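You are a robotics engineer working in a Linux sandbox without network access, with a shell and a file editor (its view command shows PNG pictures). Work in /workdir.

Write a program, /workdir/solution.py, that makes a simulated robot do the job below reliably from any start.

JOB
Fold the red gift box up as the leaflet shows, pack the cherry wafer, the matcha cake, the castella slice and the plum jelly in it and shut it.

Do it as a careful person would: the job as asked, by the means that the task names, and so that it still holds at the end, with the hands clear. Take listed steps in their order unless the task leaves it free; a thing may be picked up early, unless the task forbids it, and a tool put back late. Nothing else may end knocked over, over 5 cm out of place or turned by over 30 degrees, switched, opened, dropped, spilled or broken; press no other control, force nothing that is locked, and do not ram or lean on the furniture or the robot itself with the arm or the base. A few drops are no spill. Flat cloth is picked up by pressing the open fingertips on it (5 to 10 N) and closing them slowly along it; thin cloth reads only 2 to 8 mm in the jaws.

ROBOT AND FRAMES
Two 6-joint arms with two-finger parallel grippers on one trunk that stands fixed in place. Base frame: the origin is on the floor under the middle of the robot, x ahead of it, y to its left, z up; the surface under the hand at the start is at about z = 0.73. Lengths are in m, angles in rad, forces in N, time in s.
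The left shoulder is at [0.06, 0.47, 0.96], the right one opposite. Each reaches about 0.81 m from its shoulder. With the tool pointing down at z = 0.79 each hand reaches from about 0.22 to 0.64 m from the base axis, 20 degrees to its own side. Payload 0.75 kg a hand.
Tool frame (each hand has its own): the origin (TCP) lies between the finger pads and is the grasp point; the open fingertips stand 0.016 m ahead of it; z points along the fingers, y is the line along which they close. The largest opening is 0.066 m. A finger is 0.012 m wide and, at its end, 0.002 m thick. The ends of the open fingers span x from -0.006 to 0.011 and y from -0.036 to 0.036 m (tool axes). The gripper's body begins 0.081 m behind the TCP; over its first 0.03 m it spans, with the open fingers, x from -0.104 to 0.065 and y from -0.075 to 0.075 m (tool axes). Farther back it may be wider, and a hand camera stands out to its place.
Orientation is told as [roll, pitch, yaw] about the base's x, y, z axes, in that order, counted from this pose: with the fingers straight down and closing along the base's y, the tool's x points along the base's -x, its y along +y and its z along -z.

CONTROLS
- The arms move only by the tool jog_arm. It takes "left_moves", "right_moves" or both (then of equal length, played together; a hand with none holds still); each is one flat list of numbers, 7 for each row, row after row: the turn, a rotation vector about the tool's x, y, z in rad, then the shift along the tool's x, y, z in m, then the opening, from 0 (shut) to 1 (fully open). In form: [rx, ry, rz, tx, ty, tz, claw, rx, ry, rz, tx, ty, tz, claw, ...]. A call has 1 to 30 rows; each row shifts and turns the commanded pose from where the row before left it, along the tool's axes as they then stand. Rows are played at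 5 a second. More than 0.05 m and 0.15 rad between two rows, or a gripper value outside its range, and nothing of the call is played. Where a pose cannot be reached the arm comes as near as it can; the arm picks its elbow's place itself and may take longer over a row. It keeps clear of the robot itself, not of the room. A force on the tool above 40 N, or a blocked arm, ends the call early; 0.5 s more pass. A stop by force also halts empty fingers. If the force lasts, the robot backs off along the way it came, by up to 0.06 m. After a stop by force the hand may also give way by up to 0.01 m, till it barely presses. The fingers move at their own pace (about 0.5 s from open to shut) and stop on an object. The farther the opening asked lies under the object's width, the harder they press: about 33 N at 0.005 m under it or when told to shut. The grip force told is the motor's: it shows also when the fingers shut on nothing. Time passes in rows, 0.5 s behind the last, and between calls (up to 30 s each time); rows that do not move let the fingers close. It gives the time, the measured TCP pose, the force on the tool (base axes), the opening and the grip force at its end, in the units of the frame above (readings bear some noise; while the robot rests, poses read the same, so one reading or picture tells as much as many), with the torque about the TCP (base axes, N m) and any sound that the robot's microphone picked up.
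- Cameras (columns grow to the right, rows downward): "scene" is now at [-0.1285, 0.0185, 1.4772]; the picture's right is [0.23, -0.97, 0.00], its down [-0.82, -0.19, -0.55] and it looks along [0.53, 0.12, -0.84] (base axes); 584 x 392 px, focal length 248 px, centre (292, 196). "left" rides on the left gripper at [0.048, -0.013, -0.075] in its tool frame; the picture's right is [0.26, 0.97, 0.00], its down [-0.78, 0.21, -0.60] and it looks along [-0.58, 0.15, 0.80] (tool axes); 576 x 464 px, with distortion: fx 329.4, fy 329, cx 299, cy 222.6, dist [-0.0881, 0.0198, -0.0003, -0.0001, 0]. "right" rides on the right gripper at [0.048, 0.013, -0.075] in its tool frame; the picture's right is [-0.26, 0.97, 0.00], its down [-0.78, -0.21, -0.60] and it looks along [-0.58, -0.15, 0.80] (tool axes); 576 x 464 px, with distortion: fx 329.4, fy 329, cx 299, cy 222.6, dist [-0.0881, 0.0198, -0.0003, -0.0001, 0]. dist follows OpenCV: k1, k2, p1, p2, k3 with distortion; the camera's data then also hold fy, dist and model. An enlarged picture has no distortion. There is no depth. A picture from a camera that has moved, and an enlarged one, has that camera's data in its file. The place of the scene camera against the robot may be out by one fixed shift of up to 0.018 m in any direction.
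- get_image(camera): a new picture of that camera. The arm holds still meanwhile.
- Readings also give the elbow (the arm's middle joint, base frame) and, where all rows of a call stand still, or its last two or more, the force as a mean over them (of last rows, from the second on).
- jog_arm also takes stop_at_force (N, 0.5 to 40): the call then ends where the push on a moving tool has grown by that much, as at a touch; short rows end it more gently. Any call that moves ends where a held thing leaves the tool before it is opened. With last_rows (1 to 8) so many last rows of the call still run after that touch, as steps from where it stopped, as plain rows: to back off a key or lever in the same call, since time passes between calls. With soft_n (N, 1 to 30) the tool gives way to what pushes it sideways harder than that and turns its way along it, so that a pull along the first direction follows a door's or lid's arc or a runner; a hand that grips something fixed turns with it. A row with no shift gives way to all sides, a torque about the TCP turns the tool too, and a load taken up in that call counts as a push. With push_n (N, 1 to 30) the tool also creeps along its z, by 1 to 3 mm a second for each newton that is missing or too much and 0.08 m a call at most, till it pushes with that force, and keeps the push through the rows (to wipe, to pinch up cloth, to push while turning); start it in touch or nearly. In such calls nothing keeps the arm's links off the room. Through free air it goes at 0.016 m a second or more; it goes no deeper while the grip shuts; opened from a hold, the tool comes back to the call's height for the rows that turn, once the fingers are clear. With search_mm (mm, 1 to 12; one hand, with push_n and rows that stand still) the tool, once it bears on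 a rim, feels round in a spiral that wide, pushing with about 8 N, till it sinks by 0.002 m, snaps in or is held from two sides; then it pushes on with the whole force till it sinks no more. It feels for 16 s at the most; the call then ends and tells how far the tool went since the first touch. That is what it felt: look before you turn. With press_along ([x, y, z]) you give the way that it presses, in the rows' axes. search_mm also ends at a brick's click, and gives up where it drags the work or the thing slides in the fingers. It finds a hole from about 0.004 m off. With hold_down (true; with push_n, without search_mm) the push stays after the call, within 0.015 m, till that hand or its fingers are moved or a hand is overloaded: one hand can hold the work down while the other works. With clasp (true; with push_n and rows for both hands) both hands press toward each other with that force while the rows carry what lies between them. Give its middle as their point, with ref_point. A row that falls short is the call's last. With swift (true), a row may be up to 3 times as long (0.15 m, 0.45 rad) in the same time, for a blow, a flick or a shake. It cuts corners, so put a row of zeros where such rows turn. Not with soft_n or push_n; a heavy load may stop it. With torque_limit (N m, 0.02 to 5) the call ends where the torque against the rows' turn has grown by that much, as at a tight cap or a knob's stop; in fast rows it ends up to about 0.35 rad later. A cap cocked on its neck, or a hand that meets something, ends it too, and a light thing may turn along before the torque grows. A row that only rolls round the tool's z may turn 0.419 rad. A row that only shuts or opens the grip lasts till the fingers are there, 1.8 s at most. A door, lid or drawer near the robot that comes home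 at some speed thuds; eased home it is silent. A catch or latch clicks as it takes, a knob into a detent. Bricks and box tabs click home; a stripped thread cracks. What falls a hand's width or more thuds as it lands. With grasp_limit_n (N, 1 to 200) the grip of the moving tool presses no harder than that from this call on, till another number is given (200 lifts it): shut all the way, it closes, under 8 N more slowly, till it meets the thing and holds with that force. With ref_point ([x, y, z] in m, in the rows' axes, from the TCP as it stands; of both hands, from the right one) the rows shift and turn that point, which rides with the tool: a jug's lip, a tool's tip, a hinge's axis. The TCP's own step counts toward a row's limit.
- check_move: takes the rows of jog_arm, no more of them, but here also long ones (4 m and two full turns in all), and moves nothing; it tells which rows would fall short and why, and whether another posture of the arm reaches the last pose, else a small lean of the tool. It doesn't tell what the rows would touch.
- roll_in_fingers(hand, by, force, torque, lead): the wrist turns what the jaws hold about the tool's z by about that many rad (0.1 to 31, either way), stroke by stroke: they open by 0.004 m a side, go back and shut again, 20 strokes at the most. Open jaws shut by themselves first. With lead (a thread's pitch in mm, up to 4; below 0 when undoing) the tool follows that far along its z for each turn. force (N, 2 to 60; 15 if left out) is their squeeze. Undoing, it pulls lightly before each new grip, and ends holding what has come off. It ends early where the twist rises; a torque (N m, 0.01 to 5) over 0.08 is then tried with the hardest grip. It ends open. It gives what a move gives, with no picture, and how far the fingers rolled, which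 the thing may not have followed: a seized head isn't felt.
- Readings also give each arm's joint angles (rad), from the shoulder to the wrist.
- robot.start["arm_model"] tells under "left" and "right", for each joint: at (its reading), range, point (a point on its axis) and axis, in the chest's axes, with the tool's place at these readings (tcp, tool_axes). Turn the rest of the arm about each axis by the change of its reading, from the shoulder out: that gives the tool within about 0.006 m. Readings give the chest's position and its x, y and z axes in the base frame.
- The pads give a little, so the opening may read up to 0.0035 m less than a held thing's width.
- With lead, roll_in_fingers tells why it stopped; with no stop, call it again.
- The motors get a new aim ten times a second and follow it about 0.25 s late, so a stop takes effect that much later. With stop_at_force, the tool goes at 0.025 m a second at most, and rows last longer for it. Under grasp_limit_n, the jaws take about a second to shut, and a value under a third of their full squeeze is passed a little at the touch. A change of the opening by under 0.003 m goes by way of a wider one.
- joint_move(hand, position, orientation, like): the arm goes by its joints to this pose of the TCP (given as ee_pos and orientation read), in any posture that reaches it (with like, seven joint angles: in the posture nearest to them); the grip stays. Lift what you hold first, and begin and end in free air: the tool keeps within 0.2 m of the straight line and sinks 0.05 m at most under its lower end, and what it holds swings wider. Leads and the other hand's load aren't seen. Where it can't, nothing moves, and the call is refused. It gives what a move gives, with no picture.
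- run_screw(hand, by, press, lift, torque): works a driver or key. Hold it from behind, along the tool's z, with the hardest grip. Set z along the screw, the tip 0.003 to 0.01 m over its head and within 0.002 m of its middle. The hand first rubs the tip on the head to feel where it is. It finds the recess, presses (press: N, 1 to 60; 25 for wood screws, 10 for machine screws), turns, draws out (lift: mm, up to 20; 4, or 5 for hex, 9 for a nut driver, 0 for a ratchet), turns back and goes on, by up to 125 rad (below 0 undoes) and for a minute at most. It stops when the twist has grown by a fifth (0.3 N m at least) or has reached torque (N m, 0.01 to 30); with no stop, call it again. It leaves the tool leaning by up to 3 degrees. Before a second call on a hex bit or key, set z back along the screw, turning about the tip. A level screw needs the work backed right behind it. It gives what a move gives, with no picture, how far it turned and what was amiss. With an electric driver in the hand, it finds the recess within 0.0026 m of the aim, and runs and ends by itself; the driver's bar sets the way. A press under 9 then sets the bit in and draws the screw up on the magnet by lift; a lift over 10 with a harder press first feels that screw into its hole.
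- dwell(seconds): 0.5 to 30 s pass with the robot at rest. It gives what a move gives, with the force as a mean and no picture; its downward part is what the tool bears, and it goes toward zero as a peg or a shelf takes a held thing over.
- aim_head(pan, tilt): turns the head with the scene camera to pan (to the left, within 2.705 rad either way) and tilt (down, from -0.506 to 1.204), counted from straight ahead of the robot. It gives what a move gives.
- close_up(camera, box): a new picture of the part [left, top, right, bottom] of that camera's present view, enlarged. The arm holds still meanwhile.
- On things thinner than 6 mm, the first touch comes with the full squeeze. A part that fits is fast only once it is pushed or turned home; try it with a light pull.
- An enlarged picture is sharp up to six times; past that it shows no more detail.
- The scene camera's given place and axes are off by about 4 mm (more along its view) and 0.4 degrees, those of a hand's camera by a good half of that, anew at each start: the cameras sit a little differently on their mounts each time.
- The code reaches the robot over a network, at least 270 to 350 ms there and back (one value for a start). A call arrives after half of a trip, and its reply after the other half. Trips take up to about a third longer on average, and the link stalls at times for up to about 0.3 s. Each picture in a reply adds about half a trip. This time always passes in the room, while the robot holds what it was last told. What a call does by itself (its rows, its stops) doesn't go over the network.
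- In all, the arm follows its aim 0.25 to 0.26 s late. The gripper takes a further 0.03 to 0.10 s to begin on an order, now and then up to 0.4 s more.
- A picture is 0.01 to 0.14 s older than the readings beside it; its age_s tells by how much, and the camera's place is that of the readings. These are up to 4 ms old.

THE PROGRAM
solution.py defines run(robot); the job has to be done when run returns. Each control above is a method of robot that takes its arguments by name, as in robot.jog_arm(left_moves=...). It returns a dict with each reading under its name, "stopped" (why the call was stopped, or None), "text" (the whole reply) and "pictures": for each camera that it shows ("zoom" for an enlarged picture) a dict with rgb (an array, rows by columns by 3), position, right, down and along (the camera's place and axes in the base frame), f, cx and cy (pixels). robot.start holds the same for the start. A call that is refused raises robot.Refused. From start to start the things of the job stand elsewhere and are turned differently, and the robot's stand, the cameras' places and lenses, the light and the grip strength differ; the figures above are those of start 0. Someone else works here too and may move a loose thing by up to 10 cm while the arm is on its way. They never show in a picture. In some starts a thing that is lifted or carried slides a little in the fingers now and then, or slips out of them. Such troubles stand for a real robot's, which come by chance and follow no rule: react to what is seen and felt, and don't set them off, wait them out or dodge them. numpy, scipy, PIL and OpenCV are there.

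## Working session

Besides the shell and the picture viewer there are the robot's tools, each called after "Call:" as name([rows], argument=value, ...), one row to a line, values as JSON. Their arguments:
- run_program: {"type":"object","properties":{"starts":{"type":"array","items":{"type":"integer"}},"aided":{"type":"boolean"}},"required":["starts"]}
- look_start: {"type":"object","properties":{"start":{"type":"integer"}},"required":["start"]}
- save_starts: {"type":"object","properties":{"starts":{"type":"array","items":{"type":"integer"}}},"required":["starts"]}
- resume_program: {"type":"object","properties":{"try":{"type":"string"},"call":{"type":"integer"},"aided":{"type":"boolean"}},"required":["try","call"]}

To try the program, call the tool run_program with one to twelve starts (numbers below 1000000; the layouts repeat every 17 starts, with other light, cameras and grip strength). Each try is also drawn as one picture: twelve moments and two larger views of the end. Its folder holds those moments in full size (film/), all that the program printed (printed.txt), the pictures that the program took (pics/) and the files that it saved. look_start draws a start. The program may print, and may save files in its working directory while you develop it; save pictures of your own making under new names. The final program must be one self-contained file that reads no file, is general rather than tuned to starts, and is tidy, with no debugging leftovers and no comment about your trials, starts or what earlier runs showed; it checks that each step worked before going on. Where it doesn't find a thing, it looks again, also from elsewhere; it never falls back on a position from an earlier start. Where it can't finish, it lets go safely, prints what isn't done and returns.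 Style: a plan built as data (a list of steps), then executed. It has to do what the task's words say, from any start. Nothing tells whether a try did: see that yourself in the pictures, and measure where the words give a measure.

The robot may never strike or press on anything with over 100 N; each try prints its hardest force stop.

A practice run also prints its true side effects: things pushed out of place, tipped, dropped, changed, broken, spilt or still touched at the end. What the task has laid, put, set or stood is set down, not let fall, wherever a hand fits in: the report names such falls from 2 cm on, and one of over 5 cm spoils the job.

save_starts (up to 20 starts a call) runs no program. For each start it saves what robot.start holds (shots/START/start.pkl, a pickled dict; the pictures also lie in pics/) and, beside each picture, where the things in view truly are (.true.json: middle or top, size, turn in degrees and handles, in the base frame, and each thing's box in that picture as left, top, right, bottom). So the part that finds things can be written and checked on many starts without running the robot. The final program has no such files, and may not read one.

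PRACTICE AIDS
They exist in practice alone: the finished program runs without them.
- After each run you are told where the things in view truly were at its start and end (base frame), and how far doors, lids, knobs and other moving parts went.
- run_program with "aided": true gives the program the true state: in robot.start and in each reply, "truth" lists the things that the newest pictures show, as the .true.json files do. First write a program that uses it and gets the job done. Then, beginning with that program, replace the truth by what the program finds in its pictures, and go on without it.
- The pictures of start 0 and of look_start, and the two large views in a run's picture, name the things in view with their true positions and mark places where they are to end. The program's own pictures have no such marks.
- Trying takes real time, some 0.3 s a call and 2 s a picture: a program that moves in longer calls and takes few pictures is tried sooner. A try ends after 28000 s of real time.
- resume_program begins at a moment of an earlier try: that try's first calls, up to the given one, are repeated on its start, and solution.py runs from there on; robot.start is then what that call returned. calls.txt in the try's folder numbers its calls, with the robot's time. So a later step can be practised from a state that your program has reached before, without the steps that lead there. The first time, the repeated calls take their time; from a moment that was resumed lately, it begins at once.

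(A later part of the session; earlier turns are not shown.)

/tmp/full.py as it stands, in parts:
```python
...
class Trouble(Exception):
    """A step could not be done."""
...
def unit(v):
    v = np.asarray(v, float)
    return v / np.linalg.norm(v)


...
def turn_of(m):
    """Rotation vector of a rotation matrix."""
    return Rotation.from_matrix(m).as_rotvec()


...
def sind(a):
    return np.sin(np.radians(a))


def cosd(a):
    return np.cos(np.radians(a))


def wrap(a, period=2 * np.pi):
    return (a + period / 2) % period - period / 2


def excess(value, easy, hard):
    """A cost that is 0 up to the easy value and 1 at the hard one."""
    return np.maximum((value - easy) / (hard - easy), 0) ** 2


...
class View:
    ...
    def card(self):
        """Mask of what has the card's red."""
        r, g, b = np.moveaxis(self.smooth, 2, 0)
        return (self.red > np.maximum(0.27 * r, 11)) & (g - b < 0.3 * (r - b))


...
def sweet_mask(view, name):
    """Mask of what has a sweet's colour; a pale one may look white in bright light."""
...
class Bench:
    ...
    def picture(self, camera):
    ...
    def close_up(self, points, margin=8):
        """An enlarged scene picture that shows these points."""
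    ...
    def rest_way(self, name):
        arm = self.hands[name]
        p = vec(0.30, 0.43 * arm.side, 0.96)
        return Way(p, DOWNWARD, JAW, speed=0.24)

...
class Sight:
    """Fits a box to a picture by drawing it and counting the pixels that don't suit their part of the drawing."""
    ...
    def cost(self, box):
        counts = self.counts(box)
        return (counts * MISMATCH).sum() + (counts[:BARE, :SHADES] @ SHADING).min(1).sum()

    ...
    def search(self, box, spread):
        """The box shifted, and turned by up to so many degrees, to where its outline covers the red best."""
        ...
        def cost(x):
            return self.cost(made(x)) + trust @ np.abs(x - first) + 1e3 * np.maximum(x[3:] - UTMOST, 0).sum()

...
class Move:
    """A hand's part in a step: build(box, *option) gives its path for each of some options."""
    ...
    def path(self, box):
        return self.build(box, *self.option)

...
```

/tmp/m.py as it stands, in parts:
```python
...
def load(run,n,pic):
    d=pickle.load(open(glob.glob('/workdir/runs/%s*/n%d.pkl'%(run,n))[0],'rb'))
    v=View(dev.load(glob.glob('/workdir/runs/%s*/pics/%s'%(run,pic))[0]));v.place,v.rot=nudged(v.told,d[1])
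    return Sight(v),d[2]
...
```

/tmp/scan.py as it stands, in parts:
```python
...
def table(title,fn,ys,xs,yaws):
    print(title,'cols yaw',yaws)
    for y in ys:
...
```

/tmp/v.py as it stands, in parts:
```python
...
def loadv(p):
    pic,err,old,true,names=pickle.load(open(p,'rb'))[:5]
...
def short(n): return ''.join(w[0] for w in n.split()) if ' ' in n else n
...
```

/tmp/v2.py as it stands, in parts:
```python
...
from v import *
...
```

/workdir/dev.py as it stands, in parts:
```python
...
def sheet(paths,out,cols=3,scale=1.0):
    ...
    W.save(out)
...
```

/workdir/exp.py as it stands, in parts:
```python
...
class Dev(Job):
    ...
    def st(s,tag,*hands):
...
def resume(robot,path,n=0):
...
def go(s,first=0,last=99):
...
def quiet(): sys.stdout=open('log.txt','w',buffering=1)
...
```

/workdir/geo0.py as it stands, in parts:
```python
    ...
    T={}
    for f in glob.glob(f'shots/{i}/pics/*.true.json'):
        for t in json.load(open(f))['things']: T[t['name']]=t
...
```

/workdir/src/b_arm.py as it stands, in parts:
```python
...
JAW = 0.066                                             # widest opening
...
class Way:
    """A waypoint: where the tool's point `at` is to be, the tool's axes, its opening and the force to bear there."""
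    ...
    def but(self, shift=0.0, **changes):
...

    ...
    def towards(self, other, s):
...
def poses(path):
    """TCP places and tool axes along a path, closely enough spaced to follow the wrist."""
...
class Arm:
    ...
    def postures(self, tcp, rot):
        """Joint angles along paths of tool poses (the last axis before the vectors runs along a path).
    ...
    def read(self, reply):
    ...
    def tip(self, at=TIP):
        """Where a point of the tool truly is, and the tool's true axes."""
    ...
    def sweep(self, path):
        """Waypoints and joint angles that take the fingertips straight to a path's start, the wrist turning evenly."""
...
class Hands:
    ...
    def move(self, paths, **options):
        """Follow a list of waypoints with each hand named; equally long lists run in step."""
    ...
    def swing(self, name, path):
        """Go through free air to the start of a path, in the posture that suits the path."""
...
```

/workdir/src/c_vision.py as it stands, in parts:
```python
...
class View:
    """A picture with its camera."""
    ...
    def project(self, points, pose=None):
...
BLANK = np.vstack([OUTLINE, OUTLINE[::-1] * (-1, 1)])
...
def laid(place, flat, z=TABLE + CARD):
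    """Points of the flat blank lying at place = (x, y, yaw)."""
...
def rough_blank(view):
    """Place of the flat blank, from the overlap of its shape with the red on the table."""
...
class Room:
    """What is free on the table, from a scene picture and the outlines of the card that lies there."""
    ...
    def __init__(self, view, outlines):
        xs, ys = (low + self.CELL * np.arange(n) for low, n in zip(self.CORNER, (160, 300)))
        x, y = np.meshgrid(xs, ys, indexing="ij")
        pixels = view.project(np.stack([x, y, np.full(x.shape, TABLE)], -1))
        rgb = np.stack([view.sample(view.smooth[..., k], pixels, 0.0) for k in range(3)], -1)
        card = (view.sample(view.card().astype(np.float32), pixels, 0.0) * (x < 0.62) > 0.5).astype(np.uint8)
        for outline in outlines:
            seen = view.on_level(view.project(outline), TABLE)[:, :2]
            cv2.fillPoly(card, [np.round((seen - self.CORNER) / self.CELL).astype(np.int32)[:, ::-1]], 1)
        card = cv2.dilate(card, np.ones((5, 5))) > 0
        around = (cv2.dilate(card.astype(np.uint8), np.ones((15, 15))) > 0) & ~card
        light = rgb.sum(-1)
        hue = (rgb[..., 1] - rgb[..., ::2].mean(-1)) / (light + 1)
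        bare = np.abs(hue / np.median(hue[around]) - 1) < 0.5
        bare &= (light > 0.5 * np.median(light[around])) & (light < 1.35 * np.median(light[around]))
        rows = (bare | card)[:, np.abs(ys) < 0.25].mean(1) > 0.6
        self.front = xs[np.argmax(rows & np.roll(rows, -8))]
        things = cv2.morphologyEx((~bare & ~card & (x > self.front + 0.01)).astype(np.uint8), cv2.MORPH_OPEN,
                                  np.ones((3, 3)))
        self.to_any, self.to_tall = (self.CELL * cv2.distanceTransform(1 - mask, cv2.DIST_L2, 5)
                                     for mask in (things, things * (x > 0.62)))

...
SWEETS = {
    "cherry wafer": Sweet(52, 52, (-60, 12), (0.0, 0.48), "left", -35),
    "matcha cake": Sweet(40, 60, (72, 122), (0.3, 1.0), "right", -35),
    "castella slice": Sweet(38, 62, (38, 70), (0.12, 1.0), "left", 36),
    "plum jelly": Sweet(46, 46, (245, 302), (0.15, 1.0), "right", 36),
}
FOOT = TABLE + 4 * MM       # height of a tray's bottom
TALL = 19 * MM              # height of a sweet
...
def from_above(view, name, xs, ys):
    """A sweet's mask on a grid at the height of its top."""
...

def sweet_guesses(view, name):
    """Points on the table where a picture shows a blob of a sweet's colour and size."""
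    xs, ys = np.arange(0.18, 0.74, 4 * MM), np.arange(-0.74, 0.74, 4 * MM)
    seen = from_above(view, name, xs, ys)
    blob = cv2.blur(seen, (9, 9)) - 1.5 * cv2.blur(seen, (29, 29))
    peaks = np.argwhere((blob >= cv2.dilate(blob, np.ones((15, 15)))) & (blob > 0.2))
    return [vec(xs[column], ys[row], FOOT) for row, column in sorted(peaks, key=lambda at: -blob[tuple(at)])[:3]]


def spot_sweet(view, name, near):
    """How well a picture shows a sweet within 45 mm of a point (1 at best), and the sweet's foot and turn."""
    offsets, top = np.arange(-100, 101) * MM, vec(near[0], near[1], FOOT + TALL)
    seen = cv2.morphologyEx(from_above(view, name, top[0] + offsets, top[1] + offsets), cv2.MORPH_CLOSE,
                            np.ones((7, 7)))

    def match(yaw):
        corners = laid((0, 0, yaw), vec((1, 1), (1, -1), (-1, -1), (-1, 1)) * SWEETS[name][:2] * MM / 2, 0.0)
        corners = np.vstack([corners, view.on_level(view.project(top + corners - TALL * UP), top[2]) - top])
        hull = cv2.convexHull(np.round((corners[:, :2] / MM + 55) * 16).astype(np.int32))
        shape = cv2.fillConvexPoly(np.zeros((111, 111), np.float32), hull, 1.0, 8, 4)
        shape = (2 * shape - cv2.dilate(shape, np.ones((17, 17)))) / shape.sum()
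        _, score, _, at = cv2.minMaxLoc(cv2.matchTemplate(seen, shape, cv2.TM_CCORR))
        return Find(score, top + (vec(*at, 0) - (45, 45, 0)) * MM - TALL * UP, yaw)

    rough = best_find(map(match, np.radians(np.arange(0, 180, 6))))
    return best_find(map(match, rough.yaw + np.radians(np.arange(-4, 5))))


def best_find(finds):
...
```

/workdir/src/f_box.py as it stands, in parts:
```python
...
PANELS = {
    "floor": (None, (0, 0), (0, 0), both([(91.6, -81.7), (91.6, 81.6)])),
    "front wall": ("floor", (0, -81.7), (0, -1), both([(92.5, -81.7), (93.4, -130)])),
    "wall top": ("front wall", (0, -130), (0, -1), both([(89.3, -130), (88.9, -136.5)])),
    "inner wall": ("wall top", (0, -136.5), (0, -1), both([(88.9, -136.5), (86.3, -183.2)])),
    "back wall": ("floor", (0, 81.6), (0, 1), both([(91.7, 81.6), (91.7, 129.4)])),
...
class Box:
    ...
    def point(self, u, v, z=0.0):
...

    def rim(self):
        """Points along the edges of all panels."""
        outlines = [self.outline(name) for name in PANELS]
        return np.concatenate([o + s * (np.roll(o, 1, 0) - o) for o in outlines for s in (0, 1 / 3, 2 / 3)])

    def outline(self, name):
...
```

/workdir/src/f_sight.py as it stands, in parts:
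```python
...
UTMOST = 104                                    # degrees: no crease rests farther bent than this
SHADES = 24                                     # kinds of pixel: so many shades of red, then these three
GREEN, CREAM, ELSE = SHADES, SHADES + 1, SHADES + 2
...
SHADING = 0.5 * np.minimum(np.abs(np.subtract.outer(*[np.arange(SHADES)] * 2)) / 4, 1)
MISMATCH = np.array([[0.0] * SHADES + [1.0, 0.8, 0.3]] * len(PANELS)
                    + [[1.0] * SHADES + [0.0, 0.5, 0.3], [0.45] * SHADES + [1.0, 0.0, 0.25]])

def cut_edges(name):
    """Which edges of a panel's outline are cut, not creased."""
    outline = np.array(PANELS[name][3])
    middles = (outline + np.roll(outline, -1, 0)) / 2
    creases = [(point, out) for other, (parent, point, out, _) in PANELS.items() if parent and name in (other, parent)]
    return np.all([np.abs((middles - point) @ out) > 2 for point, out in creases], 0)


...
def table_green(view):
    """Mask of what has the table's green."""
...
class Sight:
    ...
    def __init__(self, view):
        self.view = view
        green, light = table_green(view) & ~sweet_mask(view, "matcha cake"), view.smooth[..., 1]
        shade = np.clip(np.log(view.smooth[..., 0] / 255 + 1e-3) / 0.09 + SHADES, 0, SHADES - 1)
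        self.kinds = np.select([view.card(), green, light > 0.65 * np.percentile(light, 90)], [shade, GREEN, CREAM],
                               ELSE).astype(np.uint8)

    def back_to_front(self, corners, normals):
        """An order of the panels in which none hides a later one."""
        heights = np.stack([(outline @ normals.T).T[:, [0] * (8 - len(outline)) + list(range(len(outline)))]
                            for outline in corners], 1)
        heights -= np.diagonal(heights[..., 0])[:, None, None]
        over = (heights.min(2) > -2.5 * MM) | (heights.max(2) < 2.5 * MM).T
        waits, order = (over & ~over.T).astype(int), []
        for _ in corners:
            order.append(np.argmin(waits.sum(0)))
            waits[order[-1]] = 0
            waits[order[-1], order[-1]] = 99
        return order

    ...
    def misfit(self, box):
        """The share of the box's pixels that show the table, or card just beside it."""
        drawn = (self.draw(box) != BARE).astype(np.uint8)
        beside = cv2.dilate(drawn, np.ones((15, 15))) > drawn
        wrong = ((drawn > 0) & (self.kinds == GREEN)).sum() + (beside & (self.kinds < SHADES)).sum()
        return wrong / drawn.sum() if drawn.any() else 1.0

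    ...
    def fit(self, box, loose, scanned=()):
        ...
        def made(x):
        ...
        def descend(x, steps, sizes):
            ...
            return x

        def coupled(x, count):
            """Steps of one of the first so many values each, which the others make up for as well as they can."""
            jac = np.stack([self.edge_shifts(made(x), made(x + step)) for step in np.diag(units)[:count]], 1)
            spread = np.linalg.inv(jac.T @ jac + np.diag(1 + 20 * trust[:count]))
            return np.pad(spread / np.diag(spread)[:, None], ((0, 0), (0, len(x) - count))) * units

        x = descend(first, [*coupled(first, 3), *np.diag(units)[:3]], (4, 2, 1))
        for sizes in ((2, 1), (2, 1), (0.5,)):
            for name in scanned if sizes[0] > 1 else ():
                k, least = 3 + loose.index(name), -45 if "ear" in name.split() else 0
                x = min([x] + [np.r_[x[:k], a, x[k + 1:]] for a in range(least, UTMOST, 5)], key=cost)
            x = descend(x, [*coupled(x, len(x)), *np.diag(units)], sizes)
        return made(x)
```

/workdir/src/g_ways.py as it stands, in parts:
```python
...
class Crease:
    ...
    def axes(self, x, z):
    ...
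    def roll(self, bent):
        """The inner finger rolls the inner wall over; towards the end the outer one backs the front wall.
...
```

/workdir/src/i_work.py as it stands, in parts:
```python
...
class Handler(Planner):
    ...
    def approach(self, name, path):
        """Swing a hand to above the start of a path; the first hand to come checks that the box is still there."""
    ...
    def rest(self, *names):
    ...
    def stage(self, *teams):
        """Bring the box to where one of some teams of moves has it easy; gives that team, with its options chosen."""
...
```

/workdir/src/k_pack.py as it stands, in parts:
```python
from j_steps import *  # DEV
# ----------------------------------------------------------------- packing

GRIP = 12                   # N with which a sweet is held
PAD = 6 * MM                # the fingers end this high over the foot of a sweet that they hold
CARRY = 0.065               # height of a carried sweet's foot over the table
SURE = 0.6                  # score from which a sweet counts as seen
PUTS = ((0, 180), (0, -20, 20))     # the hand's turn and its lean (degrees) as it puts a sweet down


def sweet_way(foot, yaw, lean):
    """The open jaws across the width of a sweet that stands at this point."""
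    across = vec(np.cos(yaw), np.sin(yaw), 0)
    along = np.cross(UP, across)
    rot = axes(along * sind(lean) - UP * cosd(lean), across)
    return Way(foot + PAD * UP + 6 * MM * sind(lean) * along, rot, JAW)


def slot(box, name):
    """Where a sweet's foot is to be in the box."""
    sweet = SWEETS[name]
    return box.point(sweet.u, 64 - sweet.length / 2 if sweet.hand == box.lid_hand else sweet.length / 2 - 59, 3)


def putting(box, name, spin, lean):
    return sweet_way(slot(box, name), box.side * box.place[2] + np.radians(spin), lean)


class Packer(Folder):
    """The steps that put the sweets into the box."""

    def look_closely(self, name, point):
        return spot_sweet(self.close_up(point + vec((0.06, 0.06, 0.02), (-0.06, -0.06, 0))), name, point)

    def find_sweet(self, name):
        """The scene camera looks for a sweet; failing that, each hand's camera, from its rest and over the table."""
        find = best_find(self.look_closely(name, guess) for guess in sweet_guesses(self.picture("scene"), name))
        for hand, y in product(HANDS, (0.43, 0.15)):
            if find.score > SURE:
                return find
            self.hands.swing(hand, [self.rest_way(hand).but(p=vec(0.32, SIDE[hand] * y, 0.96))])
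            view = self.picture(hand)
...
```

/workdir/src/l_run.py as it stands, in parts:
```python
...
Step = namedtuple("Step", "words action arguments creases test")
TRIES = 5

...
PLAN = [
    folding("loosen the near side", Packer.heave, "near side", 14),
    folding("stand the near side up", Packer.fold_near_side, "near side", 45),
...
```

View /workdir/pics/s.png

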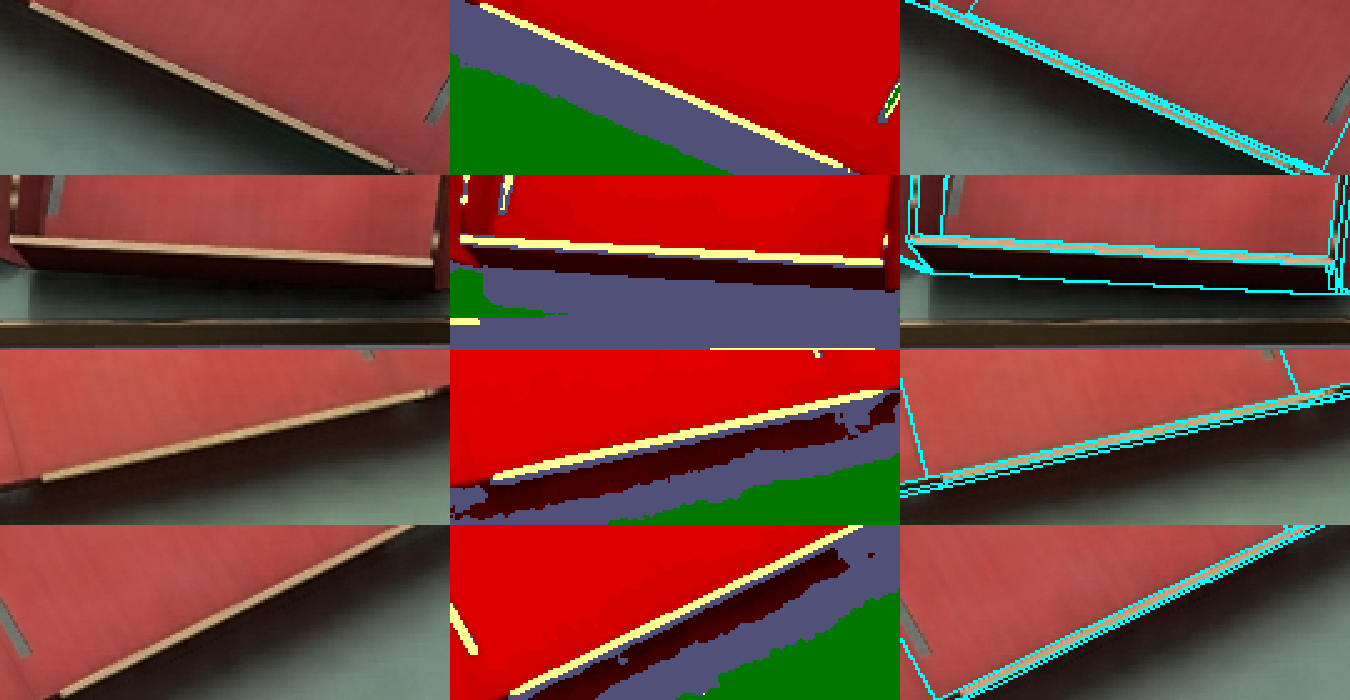

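```bash
cd /workdir; python3 - <<'E'
s=open('src/f_sight.py').read()
old=s[s.index("MISMATCH = np.array"):s.index("def cut_edges")]
new='''PLAIN = np.clip(np.arange(SHADES) / 6 - 0.6, 0.1, 1)    # the darkest reds may be the card's shadow on the table
MISMATCH = np.array([[0.0] * SHADES + [1.0, 1.4, 0.3]] * len(PANELS)
                    + [[*PLAIN, 0.0, 1.1, 0.3], [0.45] * SHADES + [1.0, 0.0, 0.25]])


'''
s=s.replace(old,new)
s=s.replace("range(least, UTMOST, 5)","range(least, UTMOST, 2)")
s=s.replace("(beside & (self.kinds < SHADES)).sum()","(beside & (self.kinds > 6) & (self.kinds < SHADES)).sum()")
open('src/f_sight.py','w').write(s)
E
(python3 /tmp/v2.py '071_start0/v*.pkl' '071_start13/v*.pkl' '071_start9/v*.pkl' 2>&1 | cut -c1-170 > /tmp/a.txt &  python3 /tmp/v2.py '071_start1/v*.pkl' '071_start3/v*.pkl' '071_start7/v*.pkl' 2>&1 | cut -c1-170; wait; cat /tmp/a.txt)
```

```text
071_start1/v125.pkl [-2.1  0.3 -0.3] mis 0.003 {}
071_start1/v266.pkl [-1.1  0.2  0.1] mis 0.003 {'fbe': '0-24'}
071_start1/v279.pkl [-0.7 -0.2  0.1] mis 0.002 {'fbe': '0-22'}
071_start3/v121.pkl [ 2.9 -2.   0.4] mis 0.004 {'fs': '6-7'}
071_start3/v133.pkl [ 3.2 -1.4  0.2] mis 0.008 {'flap': '0+6', 'fs': '6+74'}
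071_start3/v141.pkl [ 2.6 -1.4  0.1] mis 0.004 {'fs': '6-6'}
071_start3/v153.pkl [ 0.1 -0.8  0.2] mis 0.002 {'ns': '62+11'}
071_start7/v136.pkl [ 2.2 -1.5  0.3] mis 0.003 {}
071_start7/v371.pkl [-1.5 -0.2 -0.1] mis 0.002 {'fbe': '86-4'}
071_start7/v390.pkl [3.1 0.5 0.4] mis 0.002 {'fw': '49-7', 'wt': '2+13', 'ns': '74-16'}
51 2.5109415288064993
071_start0/v110.pkl [-2.5  1.5 -0.3] mis 0.002 {'fs': '59-3'}
071_start0/v284.pkl [ 0.1 -0.1  0. ] mis 0.002 {'fbe': '0-37'}
071_start0/v309.pkl [-1.4  1.  -0. ] mis 0.003 {'fbe': '0-37'}
071_start13/v79.pkl [ 0.6 -0.5  0. ] mis 0.002 {'ns': '19-6'}
071_start13/v103.pkl [ 1.2 -0.7  0.1] mis 0.003 {'ns': '60+12'}
071_start13/v188.pkl [-2.2  1.  -0.4] mis 0.005 {}
071_start13/v201.pkl [-0.3 -0.6  0.1] mis 0.003 {'iw': '0+6'}
071_start13/v254.pkl [ 0.1 -0.2  0. ] mis 0.002 {'ffe': '86+3'}
071_start13/v292.pkl [-0.1  0.2 -0.2] mis 0.003 {'ns': '74-14'}
071_start13/v321.pkl [-0.1  0.  -0. ] mis 0.002 {'ns': '74-14'}
071_start9/v186.pkl [ 0.5  0.2 -0. ] mis 0.002 {'nfe': '-22-11'}
071_start9/v220.pkl [-3.   1.6 -0.6] mis 0.006 {}
58 2.4124782496485215
```

```bash
cd /workdir; cat > /tmp/c.py <<'E'
import sys;sys.path.insert(0,'/workdir');sys.path.insert(0,'/tmp')
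from v import *
ims=[]
for p in ('071_start3/v133','071_start9/v220','071_start7/v390','071_start13/v103','071_start3/v153'):
    v,old,true=loadv('/workdir/runs/%s.pkl'%p);S=Sight(v);scanned=pickle.load(open('/workdir/runs/%s.pkl'%p,'rb'))[4]
    pr={n:(0 if abs(a)<10 else -32 if a<0 else min((21,55,64,88),key=lambda b:abs(a-b))) for n,a in true.angles.items()}
    loose=list(PANELS)[1:];g=S.search(Box(old.side,old.place,pr),12)
    b=S.fit(g,loose,scanned);t=S.fit(true,loose,())
    f=lambda b:(np.round((b.place-true.place)*(1e3,1e3,57.3),1),round(S.cost(b)),{short(n):round(b.angles[n]-true.angles[n]) for n in loose if abs(b.angles[n]-true.angles[n])>3})
    print(p,scanned,'\n',f(g),'\n',f(b),'\n',f(t))
E
python3 /tmp/c.py
```

```text
071_start3/v133 ('far side',) 
 (array([ 2.8,  1.1, -0.8]), 24116, {'bw': -4, 'fs': -6}) 
 (array([ 3.2, -1.4,  0.2]), 22219, {'flap': 6, 'ns': -3, 'fs': 74}) 
 (array([-0.7, -0.4,  0.2]), 22258, {})
071_start9/v220 ('near front ear',) 
 (array([ 0.7, -1.1,  0. ]), 33147, {'ns': 10, 'nfe': -10, 'nbe': -10, 'fs': -5, 'ffe': 4, 'fbe': 4}) 
 (array([-3. ,  1.6, -0.6]), 30888, {'fw': 4, 'wt': -4, 'ns': 3, 'nw': 3, 'fs': -3, 'ffe': -5}) 
 (array([-1.2, -0.4, -0. ]), 30573, {})
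071_start7/v390 ('front wall',) 
 (array([3. , 0.8, 0.4]), 37372, {'fw': 6, 'iw': -7, 'ns': -10, 'fs': -3}) 
 (array([3.1, 0.5, 0.4]), 34998, {'fw': -7, 'wt': 13, 'ns': -16, 'nfe': 3, 'fs': 4}) 
 (array([0.1, 0.3, 0.2]), 34004, {})
071_start13/v103 () 
 (array([ 2. ,  0.4, -0.1]), 36366, {'ns': 4}) 
 (array([ 1.2, -0.7,  0.1]), 35785, {'ns': 12}) 
 (array([ 1.1, -1. ,  0.1]), 35086, {})
071_start3/v153 ('far side',) 
 (array([ 5.1,  1. , -0.1]), 24690, {'bw': -4, 'fs': -6}) 
 (array([ 0.1, -0.8,  0.2]), 23040, {'ns': 11}) 
 (array([-0.7, -0.5,  0.1]), 22288, {})
```

```bash
cd /workdir; python3 - <<'E'
s=open('src/f_sight.py').read()
old=s[s.index("        x = descend(first, [*coupled(first, 3)"):]
new='''        def sweep(x, names, reach):
            for name in names:
                k, least = 3 + loose.index(name), -45 if "ear" in name.split() else 0
                angles = np.arange(max(x[k] - reach, least), min(x[k] + reach, UTMOST), 2)
                x = min([x] + [np.r_[x[:k], a, x[k + 1:]] for a in angles], key=cost)
            return x

        def refine(x, sizes):
            return descend(x, [*coupled(x, len(x)), *np.diag(units)], sizes)

        sides = [name for name in ("near side", "far side") if name in loose and box.angles[name] > 10]
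        x = descend(first, [*coupled(first, 3), *np.diag(units)[:3]], (4, 2, 1))
        for _ in range(2):
            x = refine(sweep(sweep(x, scanned, 150), sides, 24), (2, 1))
        kick = np.r_[3 * MM * np.cos(x[2]), 3 * MM * np.sin(x[2]), np.zeros(len(x) - 2)]
        x = min([x] + [refine(sweep(x + s * kick, sides, 10), (1,)) for s in (1, -1) if sides], key=cost)
        return made(refine(x, (0.5,)))
'''
s=s.replace(old,new)
s=s.replace("[0.45] * SHADES + [1.0, 0.0, 0.25]","[0.6] * SHADES + [1.0, 0.0, 0.25]")
open('src/f_sight.py','w').write(s)
E
(python3 /tmp/v2.py '071_start0/v*.pkl' '071_start13/v*.pkl' '071_start9/v*.pkl' 2>&1 | cut -c1-170 > /tmp/a.txt &  python3 /tmp/v2.py '071_start1/v*.pkl' '071_start3/v*.pkl' '071_start7/v*.pkl' 2>&1 | cut -c1-170; wait; cat /tmp/a.txt)
```

```text
071_start1/v266.pkl [-1.1  0.2  0.1] mis 0.003 {'fbe': '0-23'}
071_start1/v279.pkl [-1.  -0.2  0.1] mis 0.003 {'fbe': '0-23'}
071_start3/v94.pkl [-0.6 -0.4  0.1] mis 0.002 {'ns': '21-4'}
071_start3/v121.pkl [-2.2 -0.3 -0.1] mis 0.002 {}
071_start3/v133.pkl [ 1.  -0.1  0.1] mis 0.006 {'fs': '6+70'}
071_start7/v94.pkl [ 0.5 -0.8  0.2] mis 0.002 {'ns': '21-5'}
071_start7/v371.pkl [-0.7 -0.1 -0.1] mis 0.002 {'fbe': '86-4'}
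51 3.4447824674494125
071_start0/v150.pkl [ 1.1  0.6 -0.1] mis 0.003 {'fs': '59+6'}
071_start0/v284.pkl [-0.   0.1 -0. ] mis 0.002 {'fbe': '0-37'}
071_start0/v309.pkl [-0.4 -0.6  0.4] mis 0.002 {'fbe': '0-36'}
071_start13/v79.pkl [-0.2 -0.7  0.1] mis 0.002 {'ns': '19-4'}
071_start13/v188.pkl [-2.3  1.3 -0.3] mis 0.006 {}
071_start9/v186.pkl [ 0.1  0.2 -0.1] mis 0.002 {'nfe': '-22-10'}
071_start9/v203.pkl [-2.  -0.2 -0.3] mis 0.004 {}
071_start9/v254.pkl [-2.8 -0.3 -0.3] mis 0.003 {}
58 3.453169687040921
```

```bash
cd /workdir; python3 - <<'E'
s=open('src/f_sight.py').read()
old=s[s.index("        green, light = table_green(view)"):s.index("    def back_to_front")]
new='''        green, yellow = table_green(view) & ~sweet_mask(view, "matcha cake"), view.smooth[..., :2].sum(2)
        cream = yellow > 1.06 * cv2.morphologyEx(yellow, cv2.MORPH_OPEN, np.ones((9, 9)))
        shade = np.clip(np.log(view.smooth[..., 0] / 255 + 1e-3) / 0.09 + SHADES, 0, SHADES - 1)
        self.kinds = np.select([view.card(), green, cream & (yellow > 0.55 * np.percentile(yellow, 90))],
                               [shade, GREEN, CREAM], ELSE).astype(np.uint8)

'''
s=s.replace(old,new)
open('src/f_sight.py','w').write(s)
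E
(python3 /tmp/v2.py '071_start0/v*.pkl' '071_start13/v*.pkl' '071_start9/v*.pkl' 2>&1 | cut -c1-170 > /tmp/a.txt &  python3 /tmp/v2.py '071_start1/v*.pkl' '071_start3/v*.pkl' '071_start7/v*.pkl' 2>&1 | cut -c1-170; wait; cat /tmp/a.txt)
```

```text
071_start1/v106.pkl [-0.4 -0.   0.1] mis 0.003 {'ns': '22-3'}
071_start1/v149.pkl [-0.1 -1.   0.1] mis 0.003 {'fs': '57+3'}
071_start1/v266.pkl [-1.4  0.3  0. ] mis 0.003 {'fbe': '0-23'}
071_start1/v279.pkl [-1.1  0.   0. ] mis 0.002 {'fbe': '0-23'}
071_start3/v121.pkl [ 2.5 -1.1  0.2] mis 0.004 {'fs': '6-4'}
071_start3/v133.pkl [ 2.6 -1.1  0.3] mis 0.004 {'fs': '6-4'}
071_start3/v141.pkl [ 2.3 -1.4  0.2] mis 0.004 {'fs': '6-5'}
071_start7/v94.pkl [ 0.  -0.2  0.2] mis 0.002 {'ns': '21-5'}
071_start7/v136.pkl [-2.3 -0.5  0. ] mis 0.002 {'fs': '62-4'}
51 3.003075085434259
071_start0/v67.pkl [-0.2 -0.1  0. ] mis 0.001 {'ns': '19-4'}
071_start0/v284.pkl [0.2 0.4 0.1] mis 0.002 {'fbe': '0-36'}
071_start0/v309.pkl [-0.6 -0.6  0.5] mis 0.001 {'fbe': '0-37'}
071_start0/v366.pkl [-1.1  0.7 -0.1] mis 0.001 {'fw': '46+3'}
071_start13/v103.pkl [ 1.9 -2.2  0.2] mis 0.003 {}
071_start13/v147.pkl [ 1.4 -1.4  0.1] mis 0.003 {'ns': '92-3'}
071_start13/v254.pkl [-0.  -0.4 -0. ] mis 0.002 {'ffe': '86+3'}
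071_start9/v94.pkl [-0.5 -0.8  0. ] mis 0.002 {'ns': '7-3'}
071_start9/v186.pkl [-1.4  0.5 -0.2] mis 0.003 {'nfe': '-22-10'}
071_start9/v254.pkl [-2.9 -0.3 -0.3] mis 0.003 {}
58 3.086199998855591
```

```bash
cd /workdir; python3 - <<'E'
s=open('src/c_vision.py').read()
old=s[s.index("def sweet_guesses"):s.index("def spot_sweet")]
new='''def sweet_guesses(view, name, table):
    """Points within the table's outline where a picture shows a blob of a sweet's colour and size."""
    xs, ys = np.arange(0.18, 0.74, 4 * MM), np.arange(-0.74, 0.74, 4 * MM)
    seen = from_above(view, name, xs, ys)
    blob = cv2.blur(seen, (9, 9)) - 1.5 * cv2.blur(seen, (29, 29))
    peaks = np.argwhere((blob >= cv2.dilate(blob, np.ones((15, 15)))) & (blob > 0.15))
    points = [vec(xs[column], ys[row], FOOT) for row, column in sorted(peaks, key=lambda at: -blob[tuple(at)])]
    return [p for p in points if cv2.pointPolygonTest(table, tuple(p[:2]), True) > 0.01][:3]


'''
s=s.replace(old,new)
s=s.replace('''        things = cv2.morphologyEx((~bare''','''        top = cv2.morphologyEx((bare & (x > self.front) & (x < 0.8)).astype(np.uint8), cv2.MORPH_OPEN, np.ones((7, 7)))
        self.outline = cv2.convexHull(np.float32(np.argwhere(top | card) * self.CELL + self.CORNER))
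        things = cv2.morphologyEx((~bare''')
open('src/c_vision.py','w').write(s)

s=open('src/f_box.py').read()
s=s.replace('''    def rim(self):
        """Points along the edges of all panels."""
        outlines = [self.outline(name) for name in PANELS]
        return np.concatenate([o + s * (np.roll(o, 1, 0) - o) for o in outlines for s in (0, 1 / 3, 2 / 3)])''','''    def rim(self, count=3):
        """So many points along each edge of each panel."""
        outlines = [self.outline(name) for name in PANELS]
        return np.concatenate([o + k / count * (np.roll(o, 1, 0) - o) for o in outlines for k in range(count)])''')
open('src/f_box.py','w').write(s)

open('src/k_pack.py','w').write('''from j_steps import *  # DEV
# ----------------------------------------------------------------- packing

GRIP = 12                   # N with which a sweet is held
PAD = 6 * MM                # the fingers end this high over the foot of a sweet that they hold
MARGIN = 10 * MM            # by which a carried sweet clears what it passes
SEEN = 0.42                 # score from which a sweet counts as seen
PUTS = ((0, 180), (0, -20, 20))     # the hand's turn and its lean (degrees) as it puts a sweet down


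def sweet_way(name, foot, yaw, lean):
    """The open jaws across the width of a sweet that stands at this point."""
    across = vec(np.cos(yaw), np.sin(yaw), 0)
    along = np.cross(UP, across)
    rot = axes(along * sind(lean) - UP * cosd(lean), across)
    return Way(foot + PAD * UP + 6 * MM * sind(lean) * along, rot, min(SWEETS[name].width * MM + 0.018, JAW))


def slot(box, name):
    """Where a sweet's foot is to be in the box."""
    sweet = SWEETS[name]
    return box.point(sweet.u, 64 - sweet.length / 2 if sweet.hand == box.lid_hand else sweet.length / 2 - 59, 3)


def putting(box, name, spin, lean):
    return sweet_way(name, slot(box, name), box.side * box.place[2] + np.radians(spin), lean)


class Packer(Folder):
    """The steps that put the sweets into the box."""

    def look_closely(self, name, point):
        return spot_sweet(self.close_up(point + vec((0.06, 0.06, 0.02), (-0.06, -0.06, 0))), name, point)

    def find_sweet(self, name):
        """The scene camera looks for a sweet; failing that, each hand's camera, from its rest and over the table."""
        guesses = sweet_guesses(self.picture("scene"), name, self.room.outline)
        find = best_find(self.look_closely(name, guess) for guess in guesses)
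        for hand, y in product(HANDS, (0.43, 0.15)):
            if find.score > SEEN:
                return find
            self.hands.swing(hand, [self.rest_way(hand).but(p=vec(0.32, SIDE[hand] * y, 0.96))])
            view = self.picture(hand)
            find = best_find(spot_sweet(view, name, guess) for guess in sweet_guesses(view, name, self.room.outline))
            self.rest(hand)
        if find.score > SEEN:
            return find
        raise Trouble("the %s is not to be seen" % name)

    def packed(self, name):
        """Whether a sweet is seen lying at its place in the box."""
        find = self.look_closely(name, slot(self.box, name))
        print('  packed?', name, round(find.score, 2), np.round(self.box.basis.T @ (find.foot - slot(self.box, name)) * 1e3))  # DEV
        return find.score > 0.55 and np.linalg.norm(find.foot - slot(self.box, name)) < 0.014

    def clearance(self, points):
        """How far points on the table are from the card that stands up."""
        rim = self.box.rim(16)
        return cdist(np.array(points)[:, :2], rim[rim[:, 2] > TABLE + 0.015, :2]).min(1)

    def carriage(self, name, find, take, put, lean):
        """The path that takes a sweet from where it stands to its place in the box, no higher than it must."""
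        pick, place = sweet_way(name, find.foot, find.yaw + np.radians(take), lean), putting(self.box, name, put, lean)
        ways, rim = [pick.towards(place, s) for s in np.linspace(0, 1, 15)], self.box.rim(16)
        near = cdist([way.p[:2] for way in ways], rim[:, :2]) < 0.045 + np.linalg.norm(place.p - pick.p) / 14
        tops = np.maximum.accumulate(np.where(near, rim[:, 2], FOOT + TALL).max(1))
        return [pick.but(0.07 * UP), pick] + [
            way.but(p=vec(*way.p[:2], top + MARGIN + PAD), gap=0.0) for way, top in zip(ways, tops)] + [
                place.but(0.015 * UP, gap=0.0, speed=0.1), place.but(gap=0.0, speed=0.03)]

    def pack(self, name):
        sweet, find = SWEETS[name], self.find_sweet(name)
        hand, step = HANDS[int(find.foot[1] < 0)], 90 if sweet.width == sweet.length else 180
        arm = self.hands[hand]

        def cost(option):
            path = self.carriage(name, find, *option)
            spin = np.linalg.norm(turn_of(path[0].rot @ path[-1].rot.T))
            fingers = [path[1].p + side * path[1].gap / 2 * path[1].rot[:, 1] for side in BOTH]
            return (arm.postures(*poses(path))[1].min() + abs(option[2]) / 60 + excess(spin, 0.5, 3.0)
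                    + excess(self.clearance(fingers).min(), 0.025, 0.012))

        self.stage((Move(hand, lambda box, *option: [putting(box, name, *option)], *PUTS),))
        option = min(product(range(0, 360, step), *PUTS), key=cost)
        path = self.carriage(name, find, *option)
        self.approach(hand, path)
        for _ in range(3):
            self.hands.move({hand: path[0]})
            near = spot_sweet(self.picture(hand), name, find.foot)
            print('  sweet', name, option, round(cost(option), 1), round(find.score, 2), round(near.score, 2), np.round((near.foot - find.foot) * 1e3), round(np.degrees(wrap(near.yaw - find.yaw, np.radians(step)))))  # DEV
            if near.score < SEEN:
                raise Trouble("the %s is not where it was" % name)
            shift = np.linalg.norm(near.foot - find.foot)
            find = near._replace(yaw=find.yaw + wrap(near.yaw - find.yaw, np.radians(step)))
            path = self.carriage(name, find, *option)
            if shift < 0.008:
                break
        try:
            if self.grasp(hand, path[1], sweet.width * MM):
                for leg in (path[2:-2], path[-2:]):
                    self.hands.move({hand: leg}, carrying=True)
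                    self.st('leg', hand)  # DEV
                    if abs(arm.width - sweet.width * MM) > 5 * MM:
                        raise Trouble("the %s slipped in the %s hand" % (name, hand))
                return
        finally:
            self.set_down(hand, path[1], path[-1])
        self.nudge(hand, path[1])
        raise Trouble("the %s lay so that the jaws could not take it" % name)

    def sink(self, hand, goal):
        """Lower a hand to a waypoint in short steps, stopping where something bars its way; tells if it got there."""
        arm = self.hands[hand]
        for height in (0.045, 0.032, 0.02, 0.01, 0.0):
            self.hands.move({hand: goal.but(height * UP, speed=0.06)})
            if arm.tip()[0][2] > arm.way.p[2] + 5 * MM:
                return False
        return True

    def grasp(self, hand, pick, width):
        """Take a sweet; tells whether the jaws hold it across its width."""
        arm = self.hands[hand]
        self.hands.move({hand: pick.but(0.07 * UP)})
        if not self.sink(hand, pick.but(2 * MM * UP)):
            return False
        self.hands.move({hand: [arm.way.but(gap=0.0)] * 3}, grasp_limit_n=GRIP)
        self.st('grip', hand)  # DEV
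        return abs(arm.width - width) < 5 * MM

    def nudge(self, hand, pick):
        """The fingertips come down on a sweet that is tilted or hemmed in, and draw it towards free room."""
        self.nudges += 1
        ways = [0.035 * side * unit(pick.rot[:, axis] * (1, 1, 0)) for axis in (1, 0) for side in BOTH]
        room = np.minimum(self.clearance([pick.p + shift for shift in ways]), 0.06)
        shift = ways[np.argmax(room + 0.01 * (np.arange(4) == self.nudges % 4))]
        top = pick.but((TALL - PAD - 8 * MM) * UP, gap=0.012)
        self.hands.move({hand: top.but(0.06 * UP)})
        self.sink(hand, top)
        way = self.hands[hand].way
        self.hands.move({hand: way.but(shift, speed=0.04)})
        self.st('nudged', hand)  # DEV

    def set_down(self, hand, *places):
        """Open the jaws; what they still hold high up is first taken to the nearest of some places."""
        arm = self.hands[hand]
        goal = min(places, key=lambda way: np.linalg.norm(way.p - arm.way.p)).but(gap=0.0, speed=0.05)
        if arm.way.gap < 0.01 and arm.width > 0.015 and arm.way.p[2] > goal.p[2] + 0.015:
            self.hands.move({hand: [goal.but(p=vec(*goal.p[:2], arm.way.p[2])), goal]})
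        free = arm.way.but(gap=min(max(arm.width, 0.02) + 0.01, JAW))
        self.hands.move({hand: [free] * 4 + [free.but(p=vec(*free.p[:2], CLEAR - 0.03), speed=0.1)]}, grasp_limit_n=200)
''')
s=open('src/k_pack.py').read()
s=s.replace('''    """The steps that put the sweets into the box."""

''','''    """The steps that put the sweets into the box."""

    nudges = 0

''')
open('src/k_pack.py','w').write(s)
s=open('src/l_run.py').read()
s=s.replace('"near side", 14)','"near side", 13)').replace("TRIES = 5","TRIES = 6")
open('src/l_run.py','w').write(s)
E
cat > /tmp/h.py <<'E'
import sys;sys.path.insert(0,'/workdir')
from exp import *
import dev
ims=[]
for p,n in(('/workdir/runs/071_start0/pics/721_scene.png',0),)+tuple((glob.glob('/workdir/shots/%d/pics/*scene.png'%k)[0],k) for k in (7,11,13)):
    v=View(dev.load(p));pl=rough_blank(v)
    R=Room(v,[laid(pl,BLANK)] if pl is not None else [])
    im=v.rgb.copy();o=R.outline[:,0];cv2.polylines(im,[v.project(np.c_[o,np.full(len(o),TABLE)]).astype(np.int32)],True,(255,255,0))
    for name in SWEETS:
        for g in sweet_guesses(v,name,R.outline): cv2.circle(im,tuple(v.project(g).astype(int)),7,(0,255,255))
    ims.append(im)
dev.sheet(ims,'/workdir/pics/s.png',2)
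E
python3 /tmp/h.py
cat > solution.py <<'E'
import sys;sys.path.insert(0,'/workdir')
from exp import *
def run(robot):
    s=resume(robot,'071_start0',366);quiet()
    s.room=Room(s.scene,[s.box.outline(n) for n in PANELS])
    go(s,'roll')
E
```

```text
(no output)
```

View /workdir/pics/s.png

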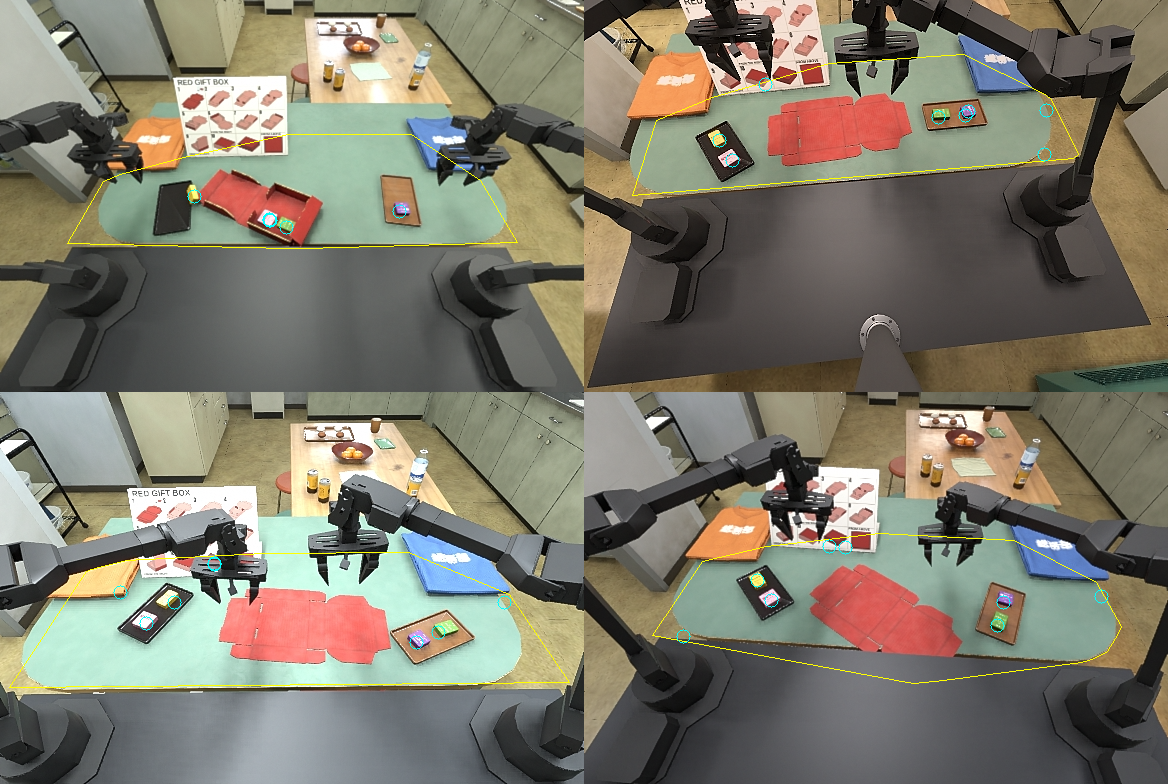

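```bash
cd /workdir; python3 - <<'E'
s=open('src/c_vision.py').read()
s=s.replace('''        top = cv2.morphologyEx((bare & (x > self.front) & (x < 0.8)).astype(np.uint8), cv2.MORPH_OPEN, np.ones((7, 7)))
''','''        top = (bare & (rgb[..., 1] > 1.08 * rgb[..., 0]) & (x > self.front)).astype(np.uint8)
        top = cv2.morphologyEx(top, cv2.MORPH_OPEN, np.ones((7, 7)))
''')
s=s.replace("return [p for p in points if cv2.pointPolygonTest(table, tuple(p[:2]), True) > 0.01][:3]","return [p for p in points if p[0] < 0.63 and cv2.pointPolygonTest(table, tuple(p[:2]), True) > 0.02][:3]")
open('src/c_vision.py','w').write(s)
E
cat > /tmp/h2.py <<'E'
import sys;sys.path.insert(0,'/workdir')
from exp import *
import dev,json
for k in range(17):
    p=glob.glob('/workdir/shots/%d/pics/*scene.png'%k)[0]
    v=View(dev.load(p));pl=rough_blank(v);T=json.load(open(p.replace('.png','.true.json')));T=T if isinstance(T,list) else T['things']
    if pl is None: print(k,'no blank');continue
    R=Room(v,[laid(pl,BLANK)]);o=R.outline[:,0];s='%d y %.2f %.2f '%(k,o[:,1].min(),o[:,1].max())
    for name in SWEETS:
        t=[t['centre'] for t in T if t['name']==name]
        s+=str([round(np.linalg.norm(g[:2]-t[0][:2])*1e3) if t else '?' for g in sweet_guesses(v,name,R.outline)])
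    print(s)
E
python3 /tmp/h2.py
```

```text
0 y -0.75 0.71 [8, 11, 12][6, 4, 5][28, 15, 849][7]
1 y -0.71 0.75 [18, 548, 544][14, 12, 11][25][9, 10]
2 y -0.66 0.75 [13, 13, 9][12, 10][21, 19, 16][7]
3 y -0.75 0.70 [10, 7, 6][9, 9][17, 16, 14][13, 14, 16]
4 y -0.64 0.75 [14, 17, 521][4][23, 24][5]
5 y -0.69 0.75 [10, 10, 12][9][19][4]
6 y -0.70 0.75 [15, 528, 524][21][6][15]
7 y -0.70 0.75 [8, 873][4][9, 819, 788][7]
8 y -0.63 0.75 [13, 17, 364][12][25][18]
9 y -0.75 0.70 [11, 16, 437][14][15, 17, 16][13]
10 y -0.73 0.75 [17, 21, 531][29][23, 27, 15][21, 23]
11 y -0.70 0.75 [11, 270, 541][13][25, 179][8]
12 y -0.70 0.75 [3, 1, 5][14][21, 20][4]
13 y -0.75 0.75 [22, 392, 294][15][38][18]
14 y -0.70 0.75 [16, 836, 804][14][29][13]
15 y -0.75 0.75 [9, 6, 10][9][11, 31, 806][11]
16 y -0.69 0.75 [7, 3, 9][20, 16, 13][2, 15, 11][17]
```

Call:
resume_program(try="071_start0", call=366, aided=true)

```text
start 0: the program crashed; ended at 950 s after 1 calls; force stops 0; side effects: none; picture: runs/076_start0/film.png
truly, at the start (base frame, m): red gift box middle [0.409, -0.128, 0.731], turned 7.0 degrees; cherry wafer middle [0.332, 0.405, 0.743], turned -75.0 degrees; red gift box inside top [0.409, -0.127, 0.733], turned 7.0 degrees; matcha cake middle [0.465, -0.408, 0.743], turned 78.0 degrees; castella slice middle [0.43, 0.426, 0.743], turned -80.0 degrees; plum jelly middle [0.366, -0.395, 0.743], turned 87.0 degrees; red gift box left side middle [0.294, -0.142, 0.731], turned to 0.0 degrees (shut 90.0, open 0.0); red gift box left back ear middle [0.282, -0.037, 0.731], turned to 0.0 degrees (shut 90.0, open 0.0); red gift box left front ear middle [0.306, -0.248, 0.731], turned to -0.0 degrees (shut 90.0, open 0.0); red gift box back wall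 middle [0.397, -0.023, 0.731], turned to -0.0 degrees (shut 90.0, open 0.0); red gift box front wall middle [0.421, -0.233, 0.731], turned to -0.0 degrees (shut 90.0, open 0.0); red gift box wall top middle [0.424, -0.261, 0.731], turned to -0.0 degrees (shut 90.0, open 0.0); red gift box left lid wing middle [0.28, 0.068, 0.731], turned to 0.0 degrees (shut 90.0, open 0.0); red gift box inner wall middle [0.427, -0.287, 0.731], turned to -0.0 degrees (shut 90.0, open 0.0); red gift box right side middle [0.524, -0.115, 0.731], turned to 0.0 degrees (shut 90.0, open 0.0); red gift box lid middle [0.385, 0.077, 0.731], turned to 0.0 degrees (shut 90.0, open 0.0)
truly, at the end (base frame, m): red gift box middle [0.343, -0.004, 0.731], turned -1.0 degrees; cherry wafer middle [0.332, 0.405, 0.743], turned -75.0 degrees; red gift box inside top [0.343, -0.003, 0.733], turned -1.0 degrees; matcha cake middle [0.465, -0.408, 0.743], turned 78.0 degrees; castella slice middle [0.43, 0.426, 0.743], turned -80.0 degrees; plum jelly middle [0.366, -0.395, 0.743], turned 87.0 degrees; black sweets tray middle [0.381, 0.415, 0.737], turned -78.0 degrees; brown sweets tray middle [0.415, -0.401, 0.737], turned 82.0 degrees; red gift box lid flap middle [0.349, 0.298, 0.732], turned to 0.2 degrees (shut 90.0, open 0.0); red gift box left lid wing middle [0.242, 0.207, 0.732], turned to 1.0 degrees (shut 90.0, open 0.0); red gift box lid middle [0.347, 0.202, 0.732], turned to -0.5 degrees (shut 90.0, open 0.0); red gift box inner wall middle [0.34, -0.136, 0.791], turned to 8.1 degrees (shut 90.0, open 0.0); red gift box right lid wing middle [0.453, 0.203, 0.732], turned to 0.4 degrees (shut 90.0, open 0.0); red gift box wall top middle [0.341, -0.121, 0.769], turned to 2.6 degrees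 (shut 90.0, open 0.0); red gift box front wall middle [0.341, -0.102, 0.749], turned to 46.6 degrees (shut 90.0, open 0.0); red gift box back wall middle [0.345, 0.101, 0.732], turned to 0.4 degrees (shut 90.0, open 0.0)
truly, parts that move: red gift box left side turns from 90 (shut) to 0 (open) degrees: 0 at the start, 0 to 0 on the way, 0 at the end; red gift box left back ear turns from 90 (shut) to 0 (open) degrees: 0 at the start, 0 to 0 on the way, 0 at the end; red gift box left front ear turns from 90 (shut) to 0 (open) degrees: -0 at the start, -0 to -0 on the way, -0 at the end; red gift box back wall turns from 90 (shut) to 0 (open) degrees: -0 at the start, -0 to 0.4 on the way, 0.4 at the end; red gift box front wall turns from 90 (shut) to 0 (open) degrees: -0 at the start, -0 to 46.6 on the way, 46.6 at the end; red gift box wall top turns from 90 (shut) to 0 (open) degrees: -0 at the start, -0 to 2.6 on the way, 2.6 at the end; red gift box left lid wing turns from 90 (shut) to 0 (open) degrees: 0 at the start, 0 to 1 on the way, 1 at the end; red gift box inner wall turns from 90 (shut) to 0 (open) degrees: -0 at the start, -0 to 8.1 on the way, 8.1 at the end
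Traceback (most recent call last):
  File "solution.py", line 6, in run
    go(s,'roll')
    ~~^^^^^^^^^^
  File "/workdir/exp.py", line 137, in go
    try: s.perform(step)
         ~~~~~~~~~^^^^^^
  File "/workdir/src/l_run.py", line 76, in perform
    self.st('== ' + step.words)  # DEV
    ~~~~~~~^^^^^^^^^^^^^^^^^^^^
  File "/workdir/exp.py", line 109, in st
    r=s.hands.reply
      ^^^^^^^^^^^^^
AttributeError: 'Hands' object has no attribute 'reply'
```

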